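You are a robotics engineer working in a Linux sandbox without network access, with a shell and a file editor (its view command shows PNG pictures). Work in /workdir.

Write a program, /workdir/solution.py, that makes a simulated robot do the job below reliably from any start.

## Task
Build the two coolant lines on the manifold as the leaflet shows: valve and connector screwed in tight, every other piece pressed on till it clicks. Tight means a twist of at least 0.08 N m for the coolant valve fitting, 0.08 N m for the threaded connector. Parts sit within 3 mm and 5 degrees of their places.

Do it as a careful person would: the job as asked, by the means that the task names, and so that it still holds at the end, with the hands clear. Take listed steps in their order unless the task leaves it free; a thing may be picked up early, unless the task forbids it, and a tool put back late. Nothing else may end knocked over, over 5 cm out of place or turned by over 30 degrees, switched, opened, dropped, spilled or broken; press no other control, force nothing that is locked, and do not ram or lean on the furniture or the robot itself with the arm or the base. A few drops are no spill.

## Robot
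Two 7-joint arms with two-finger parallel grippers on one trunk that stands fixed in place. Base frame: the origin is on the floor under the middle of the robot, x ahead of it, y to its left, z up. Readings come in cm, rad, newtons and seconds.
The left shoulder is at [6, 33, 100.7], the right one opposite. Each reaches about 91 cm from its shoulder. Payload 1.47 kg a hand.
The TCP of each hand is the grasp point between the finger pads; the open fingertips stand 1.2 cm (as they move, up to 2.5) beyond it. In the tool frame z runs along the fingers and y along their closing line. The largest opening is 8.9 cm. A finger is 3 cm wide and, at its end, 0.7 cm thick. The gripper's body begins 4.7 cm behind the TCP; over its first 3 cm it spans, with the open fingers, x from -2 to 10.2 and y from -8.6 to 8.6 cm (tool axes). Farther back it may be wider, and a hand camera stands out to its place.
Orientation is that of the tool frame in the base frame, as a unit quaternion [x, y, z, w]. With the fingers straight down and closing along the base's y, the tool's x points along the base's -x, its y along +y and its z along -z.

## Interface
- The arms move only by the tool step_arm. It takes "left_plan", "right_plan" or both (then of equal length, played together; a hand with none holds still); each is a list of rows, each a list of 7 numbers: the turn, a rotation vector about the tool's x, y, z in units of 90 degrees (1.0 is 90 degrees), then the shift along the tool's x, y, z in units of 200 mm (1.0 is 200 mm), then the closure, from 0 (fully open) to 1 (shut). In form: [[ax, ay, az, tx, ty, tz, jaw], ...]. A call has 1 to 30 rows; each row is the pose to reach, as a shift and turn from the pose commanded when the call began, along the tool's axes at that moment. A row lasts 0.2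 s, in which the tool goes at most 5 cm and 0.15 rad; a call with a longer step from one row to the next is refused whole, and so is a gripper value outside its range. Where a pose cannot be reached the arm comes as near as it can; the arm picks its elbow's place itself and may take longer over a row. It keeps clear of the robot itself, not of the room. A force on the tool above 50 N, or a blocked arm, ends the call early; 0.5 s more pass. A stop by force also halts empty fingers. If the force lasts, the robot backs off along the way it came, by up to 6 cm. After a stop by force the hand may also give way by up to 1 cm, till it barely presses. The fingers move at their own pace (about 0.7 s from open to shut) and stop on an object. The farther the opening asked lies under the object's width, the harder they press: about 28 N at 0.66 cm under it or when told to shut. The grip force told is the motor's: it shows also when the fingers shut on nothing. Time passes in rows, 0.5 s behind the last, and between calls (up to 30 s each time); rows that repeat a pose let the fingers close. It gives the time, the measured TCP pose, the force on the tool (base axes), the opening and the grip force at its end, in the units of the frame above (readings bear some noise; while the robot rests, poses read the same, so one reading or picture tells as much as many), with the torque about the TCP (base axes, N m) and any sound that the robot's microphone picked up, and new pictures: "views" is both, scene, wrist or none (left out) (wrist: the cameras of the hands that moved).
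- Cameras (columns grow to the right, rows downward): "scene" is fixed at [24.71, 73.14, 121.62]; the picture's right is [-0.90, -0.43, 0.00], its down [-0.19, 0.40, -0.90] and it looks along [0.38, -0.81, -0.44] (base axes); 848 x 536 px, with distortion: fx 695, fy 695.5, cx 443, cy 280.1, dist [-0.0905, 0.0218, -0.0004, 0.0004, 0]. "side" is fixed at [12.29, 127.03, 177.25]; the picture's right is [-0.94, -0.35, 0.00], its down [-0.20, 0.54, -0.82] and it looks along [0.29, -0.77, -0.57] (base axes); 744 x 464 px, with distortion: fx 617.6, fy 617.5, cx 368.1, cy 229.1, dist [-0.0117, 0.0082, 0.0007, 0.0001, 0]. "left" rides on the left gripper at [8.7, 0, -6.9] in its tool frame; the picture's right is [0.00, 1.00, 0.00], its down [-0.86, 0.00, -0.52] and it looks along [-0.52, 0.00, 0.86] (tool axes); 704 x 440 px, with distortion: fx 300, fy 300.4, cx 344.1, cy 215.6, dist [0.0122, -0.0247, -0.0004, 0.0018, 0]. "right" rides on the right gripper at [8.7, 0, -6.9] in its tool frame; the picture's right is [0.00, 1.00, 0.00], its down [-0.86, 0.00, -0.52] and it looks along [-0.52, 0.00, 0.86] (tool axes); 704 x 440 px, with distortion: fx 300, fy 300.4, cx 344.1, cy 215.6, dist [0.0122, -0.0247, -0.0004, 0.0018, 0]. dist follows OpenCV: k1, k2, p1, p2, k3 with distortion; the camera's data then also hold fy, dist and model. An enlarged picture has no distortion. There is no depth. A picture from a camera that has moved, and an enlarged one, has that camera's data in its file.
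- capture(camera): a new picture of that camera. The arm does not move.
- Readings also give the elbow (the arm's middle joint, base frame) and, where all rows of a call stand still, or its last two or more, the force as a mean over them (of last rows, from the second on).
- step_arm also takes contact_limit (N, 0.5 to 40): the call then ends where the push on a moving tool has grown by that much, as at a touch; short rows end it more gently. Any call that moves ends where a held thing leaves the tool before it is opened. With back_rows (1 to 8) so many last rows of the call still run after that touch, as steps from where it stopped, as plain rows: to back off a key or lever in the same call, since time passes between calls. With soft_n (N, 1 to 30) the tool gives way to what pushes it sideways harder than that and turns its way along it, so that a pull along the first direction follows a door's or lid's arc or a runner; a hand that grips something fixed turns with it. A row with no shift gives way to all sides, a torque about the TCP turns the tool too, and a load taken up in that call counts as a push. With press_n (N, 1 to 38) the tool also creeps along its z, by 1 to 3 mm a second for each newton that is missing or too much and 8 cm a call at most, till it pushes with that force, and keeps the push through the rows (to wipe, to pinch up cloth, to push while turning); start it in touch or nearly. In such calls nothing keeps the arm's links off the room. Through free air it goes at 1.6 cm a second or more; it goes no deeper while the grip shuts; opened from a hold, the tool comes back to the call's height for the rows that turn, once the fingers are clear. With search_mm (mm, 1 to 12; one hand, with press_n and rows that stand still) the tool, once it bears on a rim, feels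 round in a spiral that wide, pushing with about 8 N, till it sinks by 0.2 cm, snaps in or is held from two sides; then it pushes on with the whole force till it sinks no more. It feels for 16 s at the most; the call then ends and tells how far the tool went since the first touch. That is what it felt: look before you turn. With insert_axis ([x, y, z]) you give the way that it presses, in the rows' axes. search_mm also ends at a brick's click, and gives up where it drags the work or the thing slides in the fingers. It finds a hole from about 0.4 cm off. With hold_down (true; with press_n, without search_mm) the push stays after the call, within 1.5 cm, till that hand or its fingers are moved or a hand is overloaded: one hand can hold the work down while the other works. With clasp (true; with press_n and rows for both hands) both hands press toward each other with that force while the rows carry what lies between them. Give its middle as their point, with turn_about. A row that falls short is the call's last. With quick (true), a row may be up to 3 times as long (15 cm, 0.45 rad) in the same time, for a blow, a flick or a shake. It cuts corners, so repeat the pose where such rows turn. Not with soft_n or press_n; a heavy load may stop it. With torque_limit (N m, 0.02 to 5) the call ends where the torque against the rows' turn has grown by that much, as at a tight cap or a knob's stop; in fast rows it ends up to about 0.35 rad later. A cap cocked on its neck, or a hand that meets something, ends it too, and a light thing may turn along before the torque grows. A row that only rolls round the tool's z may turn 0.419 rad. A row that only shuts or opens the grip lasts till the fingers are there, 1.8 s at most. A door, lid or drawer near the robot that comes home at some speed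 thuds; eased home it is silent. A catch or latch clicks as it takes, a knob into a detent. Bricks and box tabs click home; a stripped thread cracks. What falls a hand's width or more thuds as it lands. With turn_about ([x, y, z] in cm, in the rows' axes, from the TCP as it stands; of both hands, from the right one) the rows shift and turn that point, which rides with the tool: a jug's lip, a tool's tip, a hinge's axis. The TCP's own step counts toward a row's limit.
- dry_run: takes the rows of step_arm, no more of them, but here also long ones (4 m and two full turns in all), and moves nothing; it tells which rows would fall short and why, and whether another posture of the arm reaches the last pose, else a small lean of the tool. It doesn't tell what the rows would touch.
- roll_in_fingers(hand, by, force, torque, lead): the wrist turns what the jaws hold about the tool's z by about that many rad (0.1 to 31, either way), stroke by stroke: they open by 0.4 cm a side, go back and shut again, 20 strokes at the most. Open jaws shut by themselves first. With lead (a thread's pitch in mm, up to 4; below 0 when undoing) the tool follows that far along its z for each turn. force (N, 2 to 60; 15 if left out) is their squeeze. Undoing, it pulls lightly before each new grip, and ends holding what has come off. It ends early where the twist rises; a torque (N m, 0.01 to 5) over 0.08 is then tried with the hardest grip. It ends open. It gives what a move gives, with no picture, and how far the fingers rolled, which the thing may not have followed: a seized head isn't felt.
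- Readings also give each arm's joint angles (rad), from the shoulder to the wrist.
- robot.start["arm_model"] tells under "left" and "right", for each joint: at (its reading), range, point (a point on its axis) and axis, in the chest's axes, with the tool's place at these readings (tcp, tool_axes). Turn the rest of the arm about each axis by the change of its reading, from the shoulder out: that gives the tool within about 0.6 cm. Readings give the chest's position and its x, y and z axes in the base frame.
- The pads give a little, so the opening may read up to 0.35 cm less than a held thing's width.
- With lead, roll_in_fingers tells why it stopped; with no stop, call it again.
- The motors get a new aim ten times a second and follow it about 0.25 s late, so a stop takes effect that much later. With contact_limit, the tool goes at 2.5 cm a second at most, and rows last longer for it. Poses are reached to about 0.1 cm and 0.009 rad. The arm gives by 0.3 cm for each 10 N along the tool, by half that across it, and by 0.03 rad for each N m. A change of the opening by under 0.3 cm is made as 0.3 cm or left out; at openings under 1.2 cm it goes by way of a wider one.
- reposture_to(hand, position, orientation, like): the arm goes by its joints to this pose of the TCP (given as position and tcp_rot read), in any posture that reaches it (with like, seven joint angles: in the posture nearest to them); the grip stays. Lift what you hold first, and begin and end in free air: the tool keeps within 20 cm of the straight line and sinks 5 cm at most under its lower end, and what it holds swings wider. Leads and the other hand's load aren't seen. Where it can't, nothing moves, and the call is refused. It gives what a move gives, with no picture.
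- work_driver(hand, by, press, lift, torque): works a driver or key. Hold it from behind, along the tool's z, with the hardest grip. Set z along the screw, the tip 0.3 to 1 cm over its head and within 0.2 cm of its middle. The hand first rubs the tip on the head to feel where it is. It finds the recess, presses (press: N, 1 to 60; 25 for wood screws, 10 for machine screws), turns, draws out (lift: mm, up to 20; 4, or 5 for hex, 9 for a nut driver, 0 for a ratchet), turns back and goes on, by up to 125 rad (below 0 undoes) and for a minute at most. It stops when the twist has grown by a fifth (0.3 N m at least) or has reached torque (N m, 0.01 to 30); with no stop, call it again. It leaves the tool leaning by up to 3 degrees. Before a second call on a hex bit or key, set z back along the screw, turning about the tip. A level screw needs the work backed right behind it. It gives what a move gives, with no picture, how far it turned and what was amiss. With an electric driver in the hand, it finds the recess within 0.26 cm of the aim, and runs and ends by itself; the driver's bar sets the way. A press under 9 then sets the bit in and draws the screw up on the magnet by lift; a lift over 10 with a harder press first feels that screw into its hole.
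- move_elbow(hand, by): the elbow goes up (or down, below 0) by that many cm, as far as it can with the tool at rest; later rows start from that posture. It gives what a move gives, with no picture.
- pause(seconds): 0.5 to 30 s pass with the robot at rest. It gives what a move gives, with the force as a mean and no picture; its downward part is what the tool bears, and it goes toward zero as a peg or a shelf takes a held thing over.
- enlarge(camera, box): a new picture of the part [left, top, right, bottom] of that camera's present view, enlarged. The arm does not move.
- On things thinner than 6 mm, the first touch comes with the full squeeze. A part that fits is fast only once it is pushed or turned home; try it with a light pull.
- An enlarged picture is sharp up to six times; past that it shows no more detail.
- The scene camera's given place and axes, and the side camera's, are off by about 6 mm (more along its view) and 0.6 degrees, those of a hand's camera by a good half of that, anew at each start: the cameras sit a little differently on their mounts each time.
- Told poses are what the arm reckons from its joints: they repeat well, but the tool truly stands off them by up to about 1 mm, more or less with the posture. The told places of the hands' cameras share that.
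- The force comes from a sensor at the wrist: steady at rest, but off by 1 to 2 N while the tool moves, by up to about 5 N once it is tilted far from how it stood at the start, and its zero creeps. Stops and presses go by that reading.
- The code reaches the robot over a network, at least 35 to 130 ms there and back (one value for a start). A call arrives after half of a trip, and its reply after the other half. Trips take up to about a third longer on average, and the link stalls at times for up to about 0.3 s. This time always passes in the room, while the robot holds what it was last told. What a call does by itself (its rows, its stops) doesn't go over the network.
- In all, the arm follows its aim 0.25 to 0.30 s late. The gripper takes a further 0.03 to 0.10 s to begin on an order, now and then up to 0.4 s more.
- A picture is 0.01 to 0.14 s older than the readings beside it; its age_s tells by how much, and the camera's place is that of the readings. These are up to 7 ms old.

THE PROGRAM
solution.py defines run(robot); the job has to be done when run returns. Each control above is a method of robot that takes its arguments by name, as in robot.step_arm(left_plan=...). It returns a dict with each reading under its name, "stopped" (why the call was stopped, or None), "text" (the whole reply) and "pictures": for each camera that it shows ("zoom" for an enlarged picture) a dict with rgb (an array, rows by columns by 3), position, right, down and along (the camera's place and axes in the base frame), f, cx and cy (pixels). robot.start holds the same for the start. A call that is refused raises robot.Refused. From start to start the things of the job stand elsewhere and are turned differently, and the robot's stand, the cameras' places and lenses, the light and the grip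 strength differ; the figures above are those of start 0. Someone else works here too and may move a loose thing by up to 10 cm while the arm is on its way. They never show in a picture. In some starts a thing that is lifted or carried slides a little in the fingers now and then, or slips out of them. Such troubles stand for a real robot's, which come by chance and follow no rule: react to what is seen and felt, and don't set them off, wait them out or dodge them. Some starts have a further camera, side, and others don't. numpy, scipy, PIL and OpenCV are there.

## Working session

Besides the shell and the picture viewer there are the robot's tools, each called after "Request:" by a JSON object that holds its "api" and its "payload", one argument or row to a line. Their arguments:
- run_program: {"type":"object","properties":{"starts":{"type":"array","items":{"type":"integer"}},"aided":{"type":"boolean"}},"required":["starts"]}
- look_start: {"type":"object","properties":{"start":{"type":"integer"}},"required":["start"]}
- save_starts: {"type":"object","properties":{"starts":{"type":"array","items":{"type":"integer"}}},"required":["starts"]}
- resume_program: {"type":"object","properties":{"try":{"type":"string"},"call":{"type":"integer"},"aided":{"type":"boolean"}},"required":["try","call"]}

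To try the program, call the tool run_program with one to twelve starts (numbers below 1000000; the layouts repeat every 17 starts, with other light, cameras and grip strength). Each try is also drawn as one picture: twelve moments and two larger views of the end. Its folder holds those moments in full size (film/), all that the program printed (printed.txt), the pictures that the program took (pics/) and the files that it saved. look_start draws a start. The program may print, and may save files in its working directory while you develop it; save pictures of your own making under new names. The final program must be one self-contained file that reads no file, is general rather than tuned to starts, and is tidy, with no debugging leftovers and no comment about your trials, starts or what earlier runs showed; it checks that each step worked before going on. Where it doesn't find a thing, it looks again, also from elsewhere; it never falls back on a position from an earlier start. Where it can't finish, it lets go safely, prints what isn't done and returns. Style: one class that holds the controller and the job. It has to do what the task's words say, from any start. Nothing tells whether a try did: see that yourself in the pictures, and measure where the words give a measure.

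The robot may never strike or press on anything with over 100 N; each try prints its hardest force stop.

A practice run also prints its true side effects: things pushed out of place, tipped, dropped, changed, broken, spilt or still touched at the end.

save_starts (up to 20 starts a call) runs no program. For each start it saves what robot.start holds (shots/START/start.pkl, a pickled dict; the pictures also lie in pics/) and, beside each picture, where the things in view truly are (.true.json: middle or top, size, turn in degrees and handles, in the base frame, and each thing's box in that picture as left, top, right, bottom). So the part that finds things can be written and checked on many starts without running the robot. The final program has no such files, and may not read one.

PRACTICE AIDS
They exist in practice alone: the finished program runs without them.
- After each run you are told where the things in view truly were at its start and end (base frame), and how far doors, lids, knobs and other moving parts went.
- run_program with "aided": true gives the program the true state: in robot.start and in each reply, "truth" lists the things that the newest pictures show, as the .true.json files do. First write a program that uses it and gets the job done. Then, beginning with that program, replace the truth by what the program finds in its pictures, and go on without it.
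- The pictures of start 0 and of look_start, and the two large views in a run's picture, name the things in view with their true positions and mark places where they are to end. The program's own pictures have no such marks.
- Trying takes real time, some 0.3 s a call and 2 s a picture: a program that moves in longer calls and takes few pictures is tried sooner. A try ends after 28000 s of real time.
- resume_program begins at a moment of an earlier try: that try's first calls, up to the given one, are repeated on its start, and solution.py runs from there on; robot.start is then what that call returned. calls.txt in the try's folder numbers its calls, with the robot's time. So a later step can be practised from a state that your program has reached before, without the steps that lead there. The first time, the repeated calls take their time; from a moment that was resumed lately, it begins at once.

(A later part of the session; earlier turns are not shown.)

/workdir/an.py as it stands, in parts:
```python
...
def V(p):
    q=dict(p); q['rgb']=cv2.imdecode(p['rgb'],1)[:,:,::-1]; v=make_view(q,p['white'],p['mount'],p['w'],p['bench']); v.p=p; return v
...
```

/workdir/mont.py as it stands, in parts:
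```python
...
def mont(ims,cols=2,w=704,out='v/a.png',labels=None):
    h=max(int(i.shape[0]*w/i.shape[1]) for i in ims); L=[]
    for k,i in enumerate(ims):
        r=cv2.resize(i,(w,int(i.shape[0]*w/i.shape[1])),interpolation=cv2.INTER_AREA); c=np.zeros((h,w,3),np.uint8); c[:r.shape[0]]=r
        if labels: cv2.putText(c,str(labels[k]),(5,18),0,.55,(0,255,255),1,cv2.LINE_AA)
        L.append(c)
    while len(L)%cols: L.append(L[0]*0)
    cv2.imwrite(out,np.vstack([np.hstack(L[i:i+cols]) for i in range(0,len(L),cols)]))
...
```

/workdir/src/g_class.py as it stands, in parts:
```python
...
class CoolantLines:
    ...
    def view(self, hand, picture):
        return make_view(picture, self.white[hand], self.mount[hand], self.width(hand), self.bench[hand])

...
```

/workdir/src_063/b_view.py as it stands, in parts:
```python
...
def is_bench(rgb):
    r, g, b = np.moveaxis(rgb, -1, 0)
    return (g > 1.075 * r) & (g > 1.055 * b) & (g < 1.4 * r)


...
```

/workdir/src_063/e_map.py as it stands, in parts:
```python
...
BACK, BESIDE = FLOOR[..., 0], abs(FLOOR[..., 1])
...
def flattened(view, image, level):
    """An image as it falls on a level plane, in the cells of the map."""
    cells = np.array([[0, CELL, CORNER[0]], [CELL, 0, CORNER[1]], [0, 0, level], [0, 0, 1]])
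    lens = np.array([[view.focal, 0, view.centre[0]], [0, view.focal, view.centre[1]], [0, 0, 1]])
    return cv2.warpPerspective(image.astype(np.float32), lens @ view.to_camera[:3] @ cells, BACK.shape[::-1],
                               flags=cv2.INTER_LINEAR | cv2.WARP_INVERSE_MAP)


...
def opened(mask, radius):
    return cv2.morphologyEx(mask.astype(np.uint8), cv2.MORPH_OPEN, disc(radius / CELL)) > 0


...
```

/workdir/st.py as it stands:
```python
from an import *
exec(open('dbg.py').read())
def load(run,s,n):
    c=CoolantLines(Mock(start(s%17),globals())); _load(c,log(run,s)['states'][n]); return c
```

View /workdir/v/a.png

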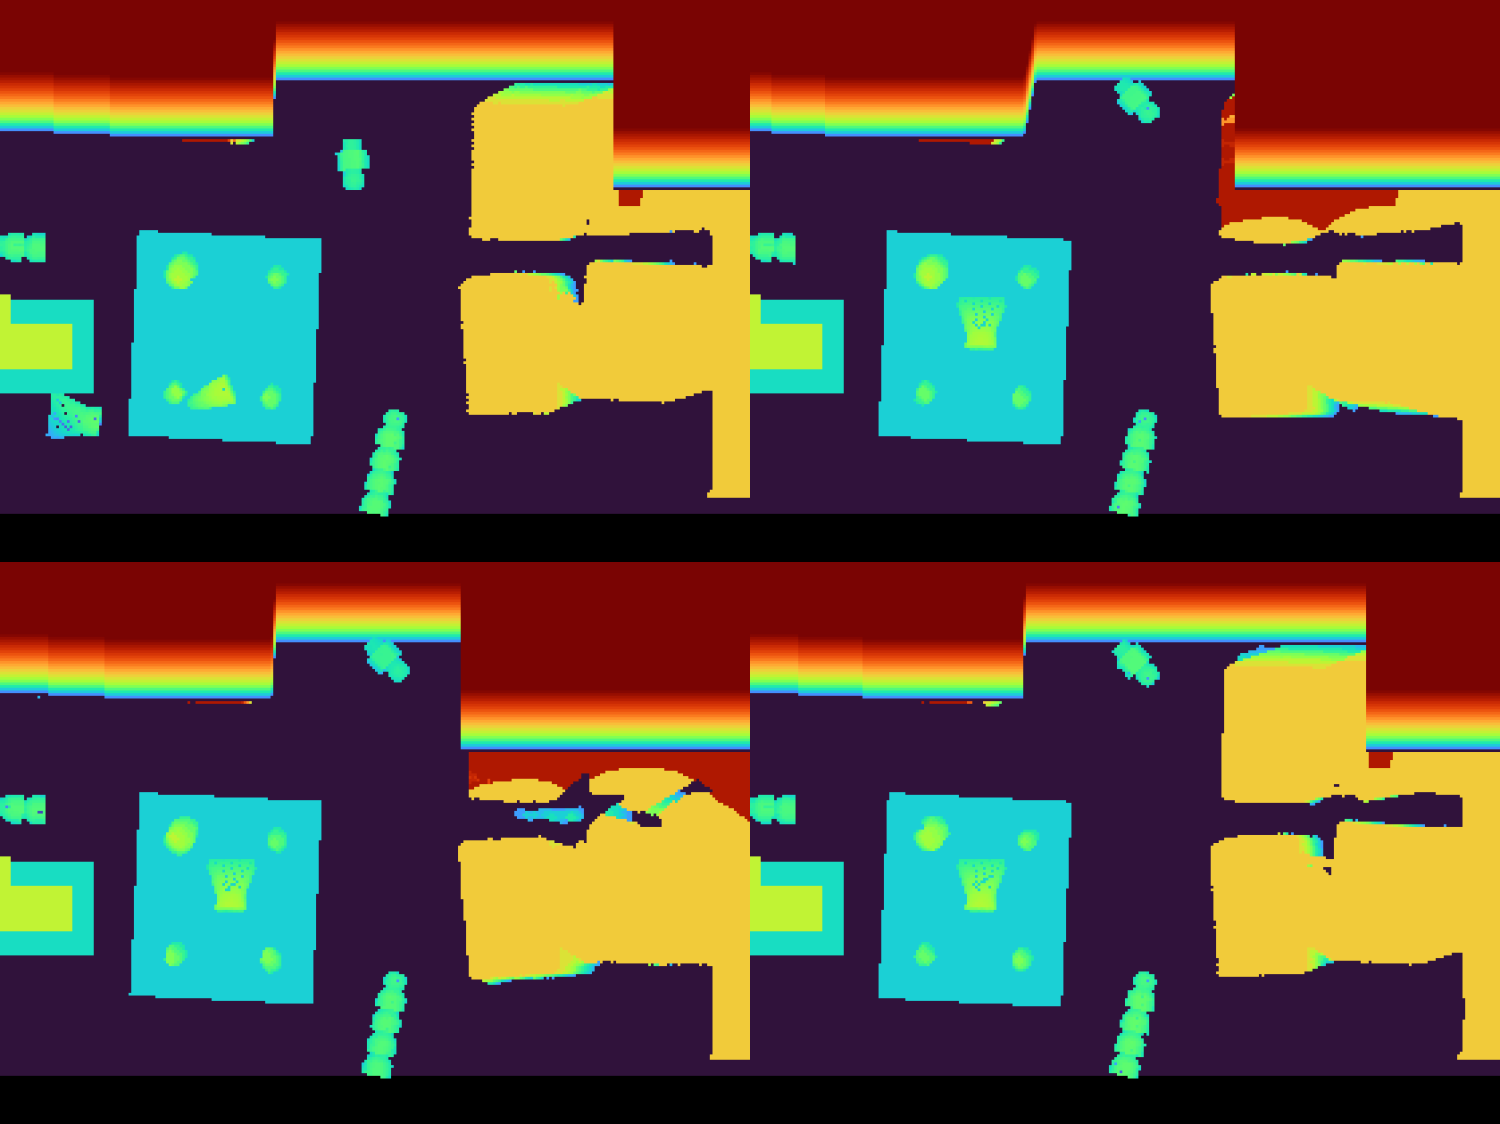

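```bash
cd /workdir && python - <<'E'
from st import *
ims=[]
for run,s in((63,74),(63,69),(63,64),(63,75)):
    P=log(run,s)['pics']; i=[p['tag'] for p in P].index('survey'); vs=[]
    while P[i]['tag']=='survey': vs.append(V(P[i])); i+=1
    bare=opened(np.max([flattened(view, is_bench(view.soft) & view.open, 0) for view in vs], 0) > 0.5, 0.6)
    seen=np.max([flattened(view, view.open, 0) for view in vs], 0) > 0.5
    im=np.zeros(bare.shape+(3,),np.uint8); im[seen]=(60,60,120); im[bare]=(120,200,120)
    for x in(0,20,25,30): im[int((x+30)/0.2)]=(255,255,255)
    ims.append(im[::-1,::-1].copy())
    print(s,np.percentile(np.where(bare,BACK,0).max(0),[50,80,95,100]))
mont(ims,2,750)
E
```

```text
74 [17.2  22.24 32.   32.  ]
69 [20.8 32.2 32.4 32.6]
64 [20.  32.2 32.4 32.6]
75 [20.8 32.  32.6 32.6]
```

View /workdir/v/a.png

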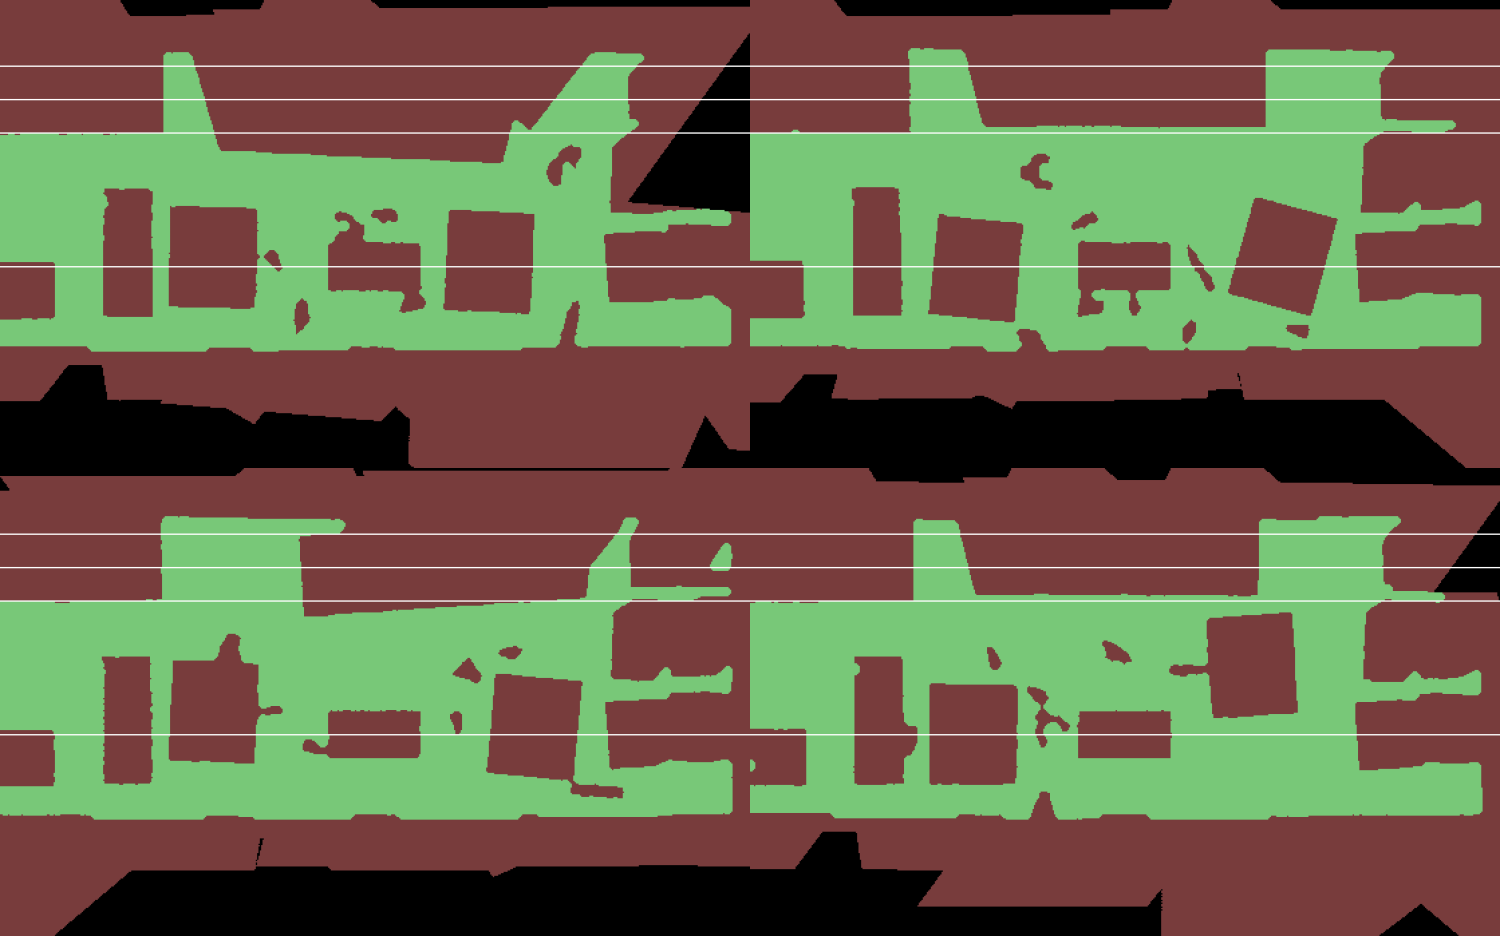

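```bash
cd /workdir && ls && wc -l src/*.py && awk 'length>120' src/*.py | head && cat mk.sh
```

```text
an.py
benches.pkl
c1.py
dbg.py
dev.py
e1.py
e10.py
e11.py
e12.py
e13.py
e14.py
e15.py
e16.py
e17.py
e18.py
e19.py
e2.py
e20.py
e21.py
e22.py
e23.py
e24.py
e25.py
e26.py
e27.py
e3.py
e4.py
e5.py
e6.py
e7.py
e8.py
e9.py
ed.py
kin0.py
kin1.py
mapv.py
mk.sh
mont.py
ov.sh
pics
rect.py
rs.sh
runs
sh.sh
shots
sim.py
solution.py
src
src_031
src_047
src_052
src_054
src_058
src_060
src_063
src_old
src_prewrap
st.py
start0
t1.py
t10.py
t11.py
t12.py
t13.py
t14.py
t15.py
t16.py
t17.py
t18.py
t19.py
t2.py
t20.py
t21.py
t22.py
t23.py
t24.py
t25.py
t26.py
t27.py
t28.py
t3.py
t30.py
t31.py
t32.py
t33.py
t34.py
t35.py
t36.py
t37.py
t4.py
t5.py
t6.py
t7.py
t8.py
t9.py
tr.py
tr.sh
tt.sh
u1.py
u10.py
u11.py
u12.py
u13.py
u14.py
u15.py
u16.py
u17.py
u18.py
u19.py
u2.py
u20.py
u3.py
u4.py
u5.py
u6.py
u7.py
u8.py
u9.py
v
w1.py
w10.py
w11.py
w12.py
w2.py
w3.py
w4.py
w5.py
w6.py
w7.py
w8.py
w9.py
x1.py
x2.py
x3.py
x4.py
x5.py
xlib.py
   270 src/a_core.py
   191 src/b_view.py
    99 src/c_parts.py
   249 src/d_fit.py
   172 src/e_map.py
   194 src/f_grasp.py
  1181 src/g_class.py
  2356 total
#!/bin/bash
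cd /workdir; if [ "$1" = final ]; then cat src/*.py > solution.py; else (cat src/*.py dbg.py; echo "${1}") > solution.py; fi; python -c "import ast;ast.parse(open('solution.py').read())"
```

```bash
cd /workdir && cat src/e_map.py
```

```text
# ---------------------------------------------------------------- the height map of the bench

CELL = 0.2
CORNER = np.array([-30.0, -56.0])
FLOOR = np.stack(np.meshgrid(np.arange(-30, 40, CELL), np.arange(-56, 56, CELL), [0.0], indexing="ij"), -1)[:, :, 0]
BACK, BESIDE = FLOOR[..., 0], abs(FLOOR[..., 1])
FINGER_MARGINS = (0.0, 0.2, 0.4, 0.7)
LEAFLET_SLOPE = 2.7
BOARD_TOP, BOARD_LIGHT = 1.0, (32, 118)
TALLEST, VOID = 10.5, -50.0
MANIFOLD_BOXES = (((-BASE_HALF[0], -BASE_HALF[1], 0), (*BASE_HALF, BASE_TOP)),
                  ((-BLOCK_HALF[0], -BLOCK_HALF[1], 0), (*BLOCK_HALF, BLOCK_TOP)),
                  ((0, -0.9, 0), (INLET_REACH, 0.9, BLOCK_TOP)))


def disc(radius):
    ticks = np.arange(-int(radius + 0.01), int(radius + 0.01) + 1)
    return (np.hypot(*np.meshgrid(ticks, ticks)) <= radius + 0.3).astype(np.uint8)


def spread(heights, radius):
    return cv2.dilate(heights.astype(np.float32), disc(radius / CELL))


def cells_of(points):
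    cells = np.clip(((points[..., :2] - CORNER) / CELL + 0.5).astype(int), 0, np.array(BACK.shape) - 1)
    return cells[..., 0], cells[..., 1]


def headroom(heights, points):
    """The least height of each set of points over a map."""
    return (points[..., 2] - heights[cells_of(points)]).min(-1)


def flattened(view, image, level):
    """An image as it falls on a level plane, in the cells of the map."""
    cells = np.array([[0, CELL, CORNER[0]], [CELL, 0, CORNER[1]], [0, 0, level], [0, 0, 1]])
    lens = np.array([[view.focal, 0, view.centre[0]], [0, view.focal, view.centre[1]], [0, 0, 1]])
    return cv2.warpPerspective(image.astype(np.float32), lens @ view.to_camera[:3] @ cells, BACK.shape[::-1],
                               flags=cv2.INTER_LINEAR | cv2.WARP_INVERSE_MAP)


def share_of(views, masks, level):
    """For each cell, the share of the views that see it in which it falls on their mask."""
    return (sum(flattened(view, mask & view.open, level) for view, mask in zip(views, masks))
            / (sum(flattened(view, view.open, level) for view in views) + 0.05))


def patches_of(mask):
    count, labels = cv2.connectedComponents(mask.astype(np.uint8))
    return [labels == label for label in range(1, count)]


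def opened(mask, radius):
    return cv2.morphologyEx(mask.astype(np.uint8), cv2.MORPH_OPEN, disc(radius / CELL)) > 0


def bench_ends(views, bench):
    """How far the bench is seen to reach to the right and to the left."""
    along = np.arange(-90.0, 90.0)
    strip = carry(bench, np.stack(np.meshgrid(np.arange(-9.0, 20.0), along, [0.0]), -1)[:, :, 0])
    seen = np.max([sample(view, is_bench(view.soft) & view.open, strip) for view in views], 0)
    along = along[(seen > 0.9).sum(1) >= 3]
    return np.array([along.min(), along.max()])


def unmapped_bench():
    """What is assumed of a bench not yet looked at: low things all over it, and a leaflet at the back."""
    return np.where(BACK < -16, VOID, np.maximum(np.where(BESIDE < 26, 6, TALLEST), (BACK - 14) * LEAFLET_SLOPE))


def find_boards(views, area):
    """The cells that flat dark boards cover."""
    dark = share_of(views, [is_grey(view.soft, *BOARD_LIGHT) for view in views], BOARD_TOP) > 0.65
    boards = np.zeros(BACK.shape, np.uint8)
    for patch in patches_of(opened(dark & area, 0.6)):
        box = cv2.minAreaRect(np.argwhere(patch)[:, ::-1].astype(np.float32))
        if patch.sum() * CELL ** 2 > 60 and patch.sum() > 0.6 * np.prod(box[1]):
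            corners = cv2.boxPoints((box[0], np.add(box[1], 1), box[2]))
            cv2.fillConvexPoly(boards, np.round(corners * 16).astype(np.int32), 1, shift=4)
    return boards > 0


def covered(view, parts):
    """The pixels that parts cover in a view."""
    image = np.zeros(view.open.shape, np.uint8)
    for part in parts:
        points = carry(part.frame, part.shape.points)
        if carry(view.to_camera, points)[:, 2].min() > 3:
            image |= silhouette(part.shape, project(view, points), image.shape)
            if part.shape is VALVE:
                handle = project(view, carry(part.frame, HANDLE))
                cv2.fillConvexPoly(image, cv2.convexHull(handle.astype(np.int32)), 1)
    return image


def carve(views, base, boards, parts):
    """For each cell, the level above which the views see past it to the bench, a board or the manifold."""
    floors = []
    for view in views:
        pixels = np.stack(np.indices(view.open.shape)[::-1], -1)
        on_board = spread(boards, 0.4)[cells_of(on_level(view, pixels, BOARD_TOP))] > 0
        light = np.minimum(view.soft.mean(-1), 255)
        even = abs(light / (cv2.medianBlur(light.astype(np.uint8), 31) + 1.0) - 1) < 0.15
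        floor = (even & (is_bench(view.soft) | on_board & is_grey(view.soft, *BOARD_LIGHT))).astype(np.uint8)
        floor = cv2.morphologyEx(cv2.morphologyEx(floor, cv2.MORPH_OPEN, disc(2)), cv2.MORPH_CLOSE, disc(2))
        for low, high in MANIFOLD_BOXES:
            corners = box_points(np.subtract(low, 0.25), np.add(high, 0.25), 20)
            if carry(view.to_camera, corners)[:, 2].min() > 3:
                cv2.fillConvexPoly(floor, cv2.convexHull(project(view, corners).astype(np.int32)), 1)
        floors.append(floor & view.open)
    plastic = [cv2.dilate(covered(view, parts), disc(6)) for view in views]
    heights, below = base.copy(), 0.0
    for level in [*np.arange(0.25, 3.1, 0.25), *np.arange(3.5, TALLEST + 0.1, 0.7)]:
        past = np.max([flattened(view, floor, below) for view, floor in zip(views, floors)], 0) > 0.5
        borne = below <= heights + 0.8 * (heights > 0)
        heights[borne & ~past & (share_of(views, plastic, below) < 0.45) & (level > base)] = level
        below = level
    things = np.where(heights > base + 0.3, heights, 0).astype(np.float32)
    return np.maximum(base, cv2.morphologyEx(things, cv2.MORPH_OPEN, disc(1)))


def cut_to_labels(views, heights, area):
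    """Lowers the boxes in a map to the level at which the views agree on their white labels."""
    white = [is_grey(cv2.dilate(view.soft, disc(2)), 115, 500) for view in views]
    levels = np.arange(2.5, 8, 0.5)
    shares = np.array([share_of(views, white, level) for level in levels])
    for patch in patches_of(opened(area & (heights > 3), 2.5)):
        best = np.argmax((shares[:, patch] ** 4).sum(1) / (shares[:, patch].sum(1) + 1))
        box = spread(opened(patch & (shares[best] > 0.8), 1.0), 5.0) > 0
        heights = np.where(box, np.minimum(heights, levels[best] + 0.4), heights)
    return heights


def free_depth(views):
    """Where the bench's front edge lies and, all along the bench, where the things at its back begin."""
    bare = opened(np.max([flattened(view, is_bench(view.soft) & view.open, 0) for view in views], 0) > 0.5, 0.6)
    front = BACK[np.argmax((bare & (BESIDE < 30)).sum(1) * CELL > 20), 0]
    reach = np.where(bare & (BACK < 20), BACK, 12).max(0, keepdims=True).astype(np.float32)
    return front, cv2.erode(cv2.morphologyEx(reach, cv2.MORPH_CLOSE, np.ones((1, 45))), np.ones((1, 15)))


def map_ground(views, front, back, parts):
    """The heights of the bare bench, boards and manifold, and of all that stands there besides the parts."""
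    area = (BACK > front) & (BACK < back)
    boards = find_boards(views, area)
    base = boards * BOARD_TOP
    for low, high in MANIFOLD_BOXES:
        within = (FLOOR[..., :2] > np.subtract(low[:2], 0.05)) & (FLOOR[..., :2] < np.add(high[:2], 0.05))
        base[within.all(-1)] = high[2]
    heights = cut_to_labels(views, carve(views, base, boards, parts), area)
    heights[boards & (BESIDE > 30) & (heights > BOARD_TOP + 1)] = TALLEST  # Tools of bright steel mirror the bench.
    heights = np.where(BACK > back - 0.3, np.maximum(base, 0.4 + (BACK - back) * LEAFLET_SLOPE), heights)
    heights = np.where(BACK < front + 0.7, np.where(BACK < front - 0.5, VOID, base), heights)
    return heights.astype(np.float32)


def with_parts(ground, parts):
    heights = ground.astype(np.float32)
    for part in parts:
        points = carry(part.frame, part.shape.skin)
        np.maximum.at(heights, cells_of(points), points[:, 2])
    return heights


def make_terrain(heights):
    """A height map, widened by the margins that fingers, hand and arm keep."""
    coarse = cv2.dilate(spread(heights, 0.5)[2::5, 2::5], disc(ARM_RADIUS / CELL / 5))
    return Record(fingers=[spread(heights, margin) for margin in FINGER_MARGINS], hand=spread(heights, 1.2),
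                  passing=spread(heights, 2.2), arm=coarse.repeat(5, 0).repeat(5, 1))
```

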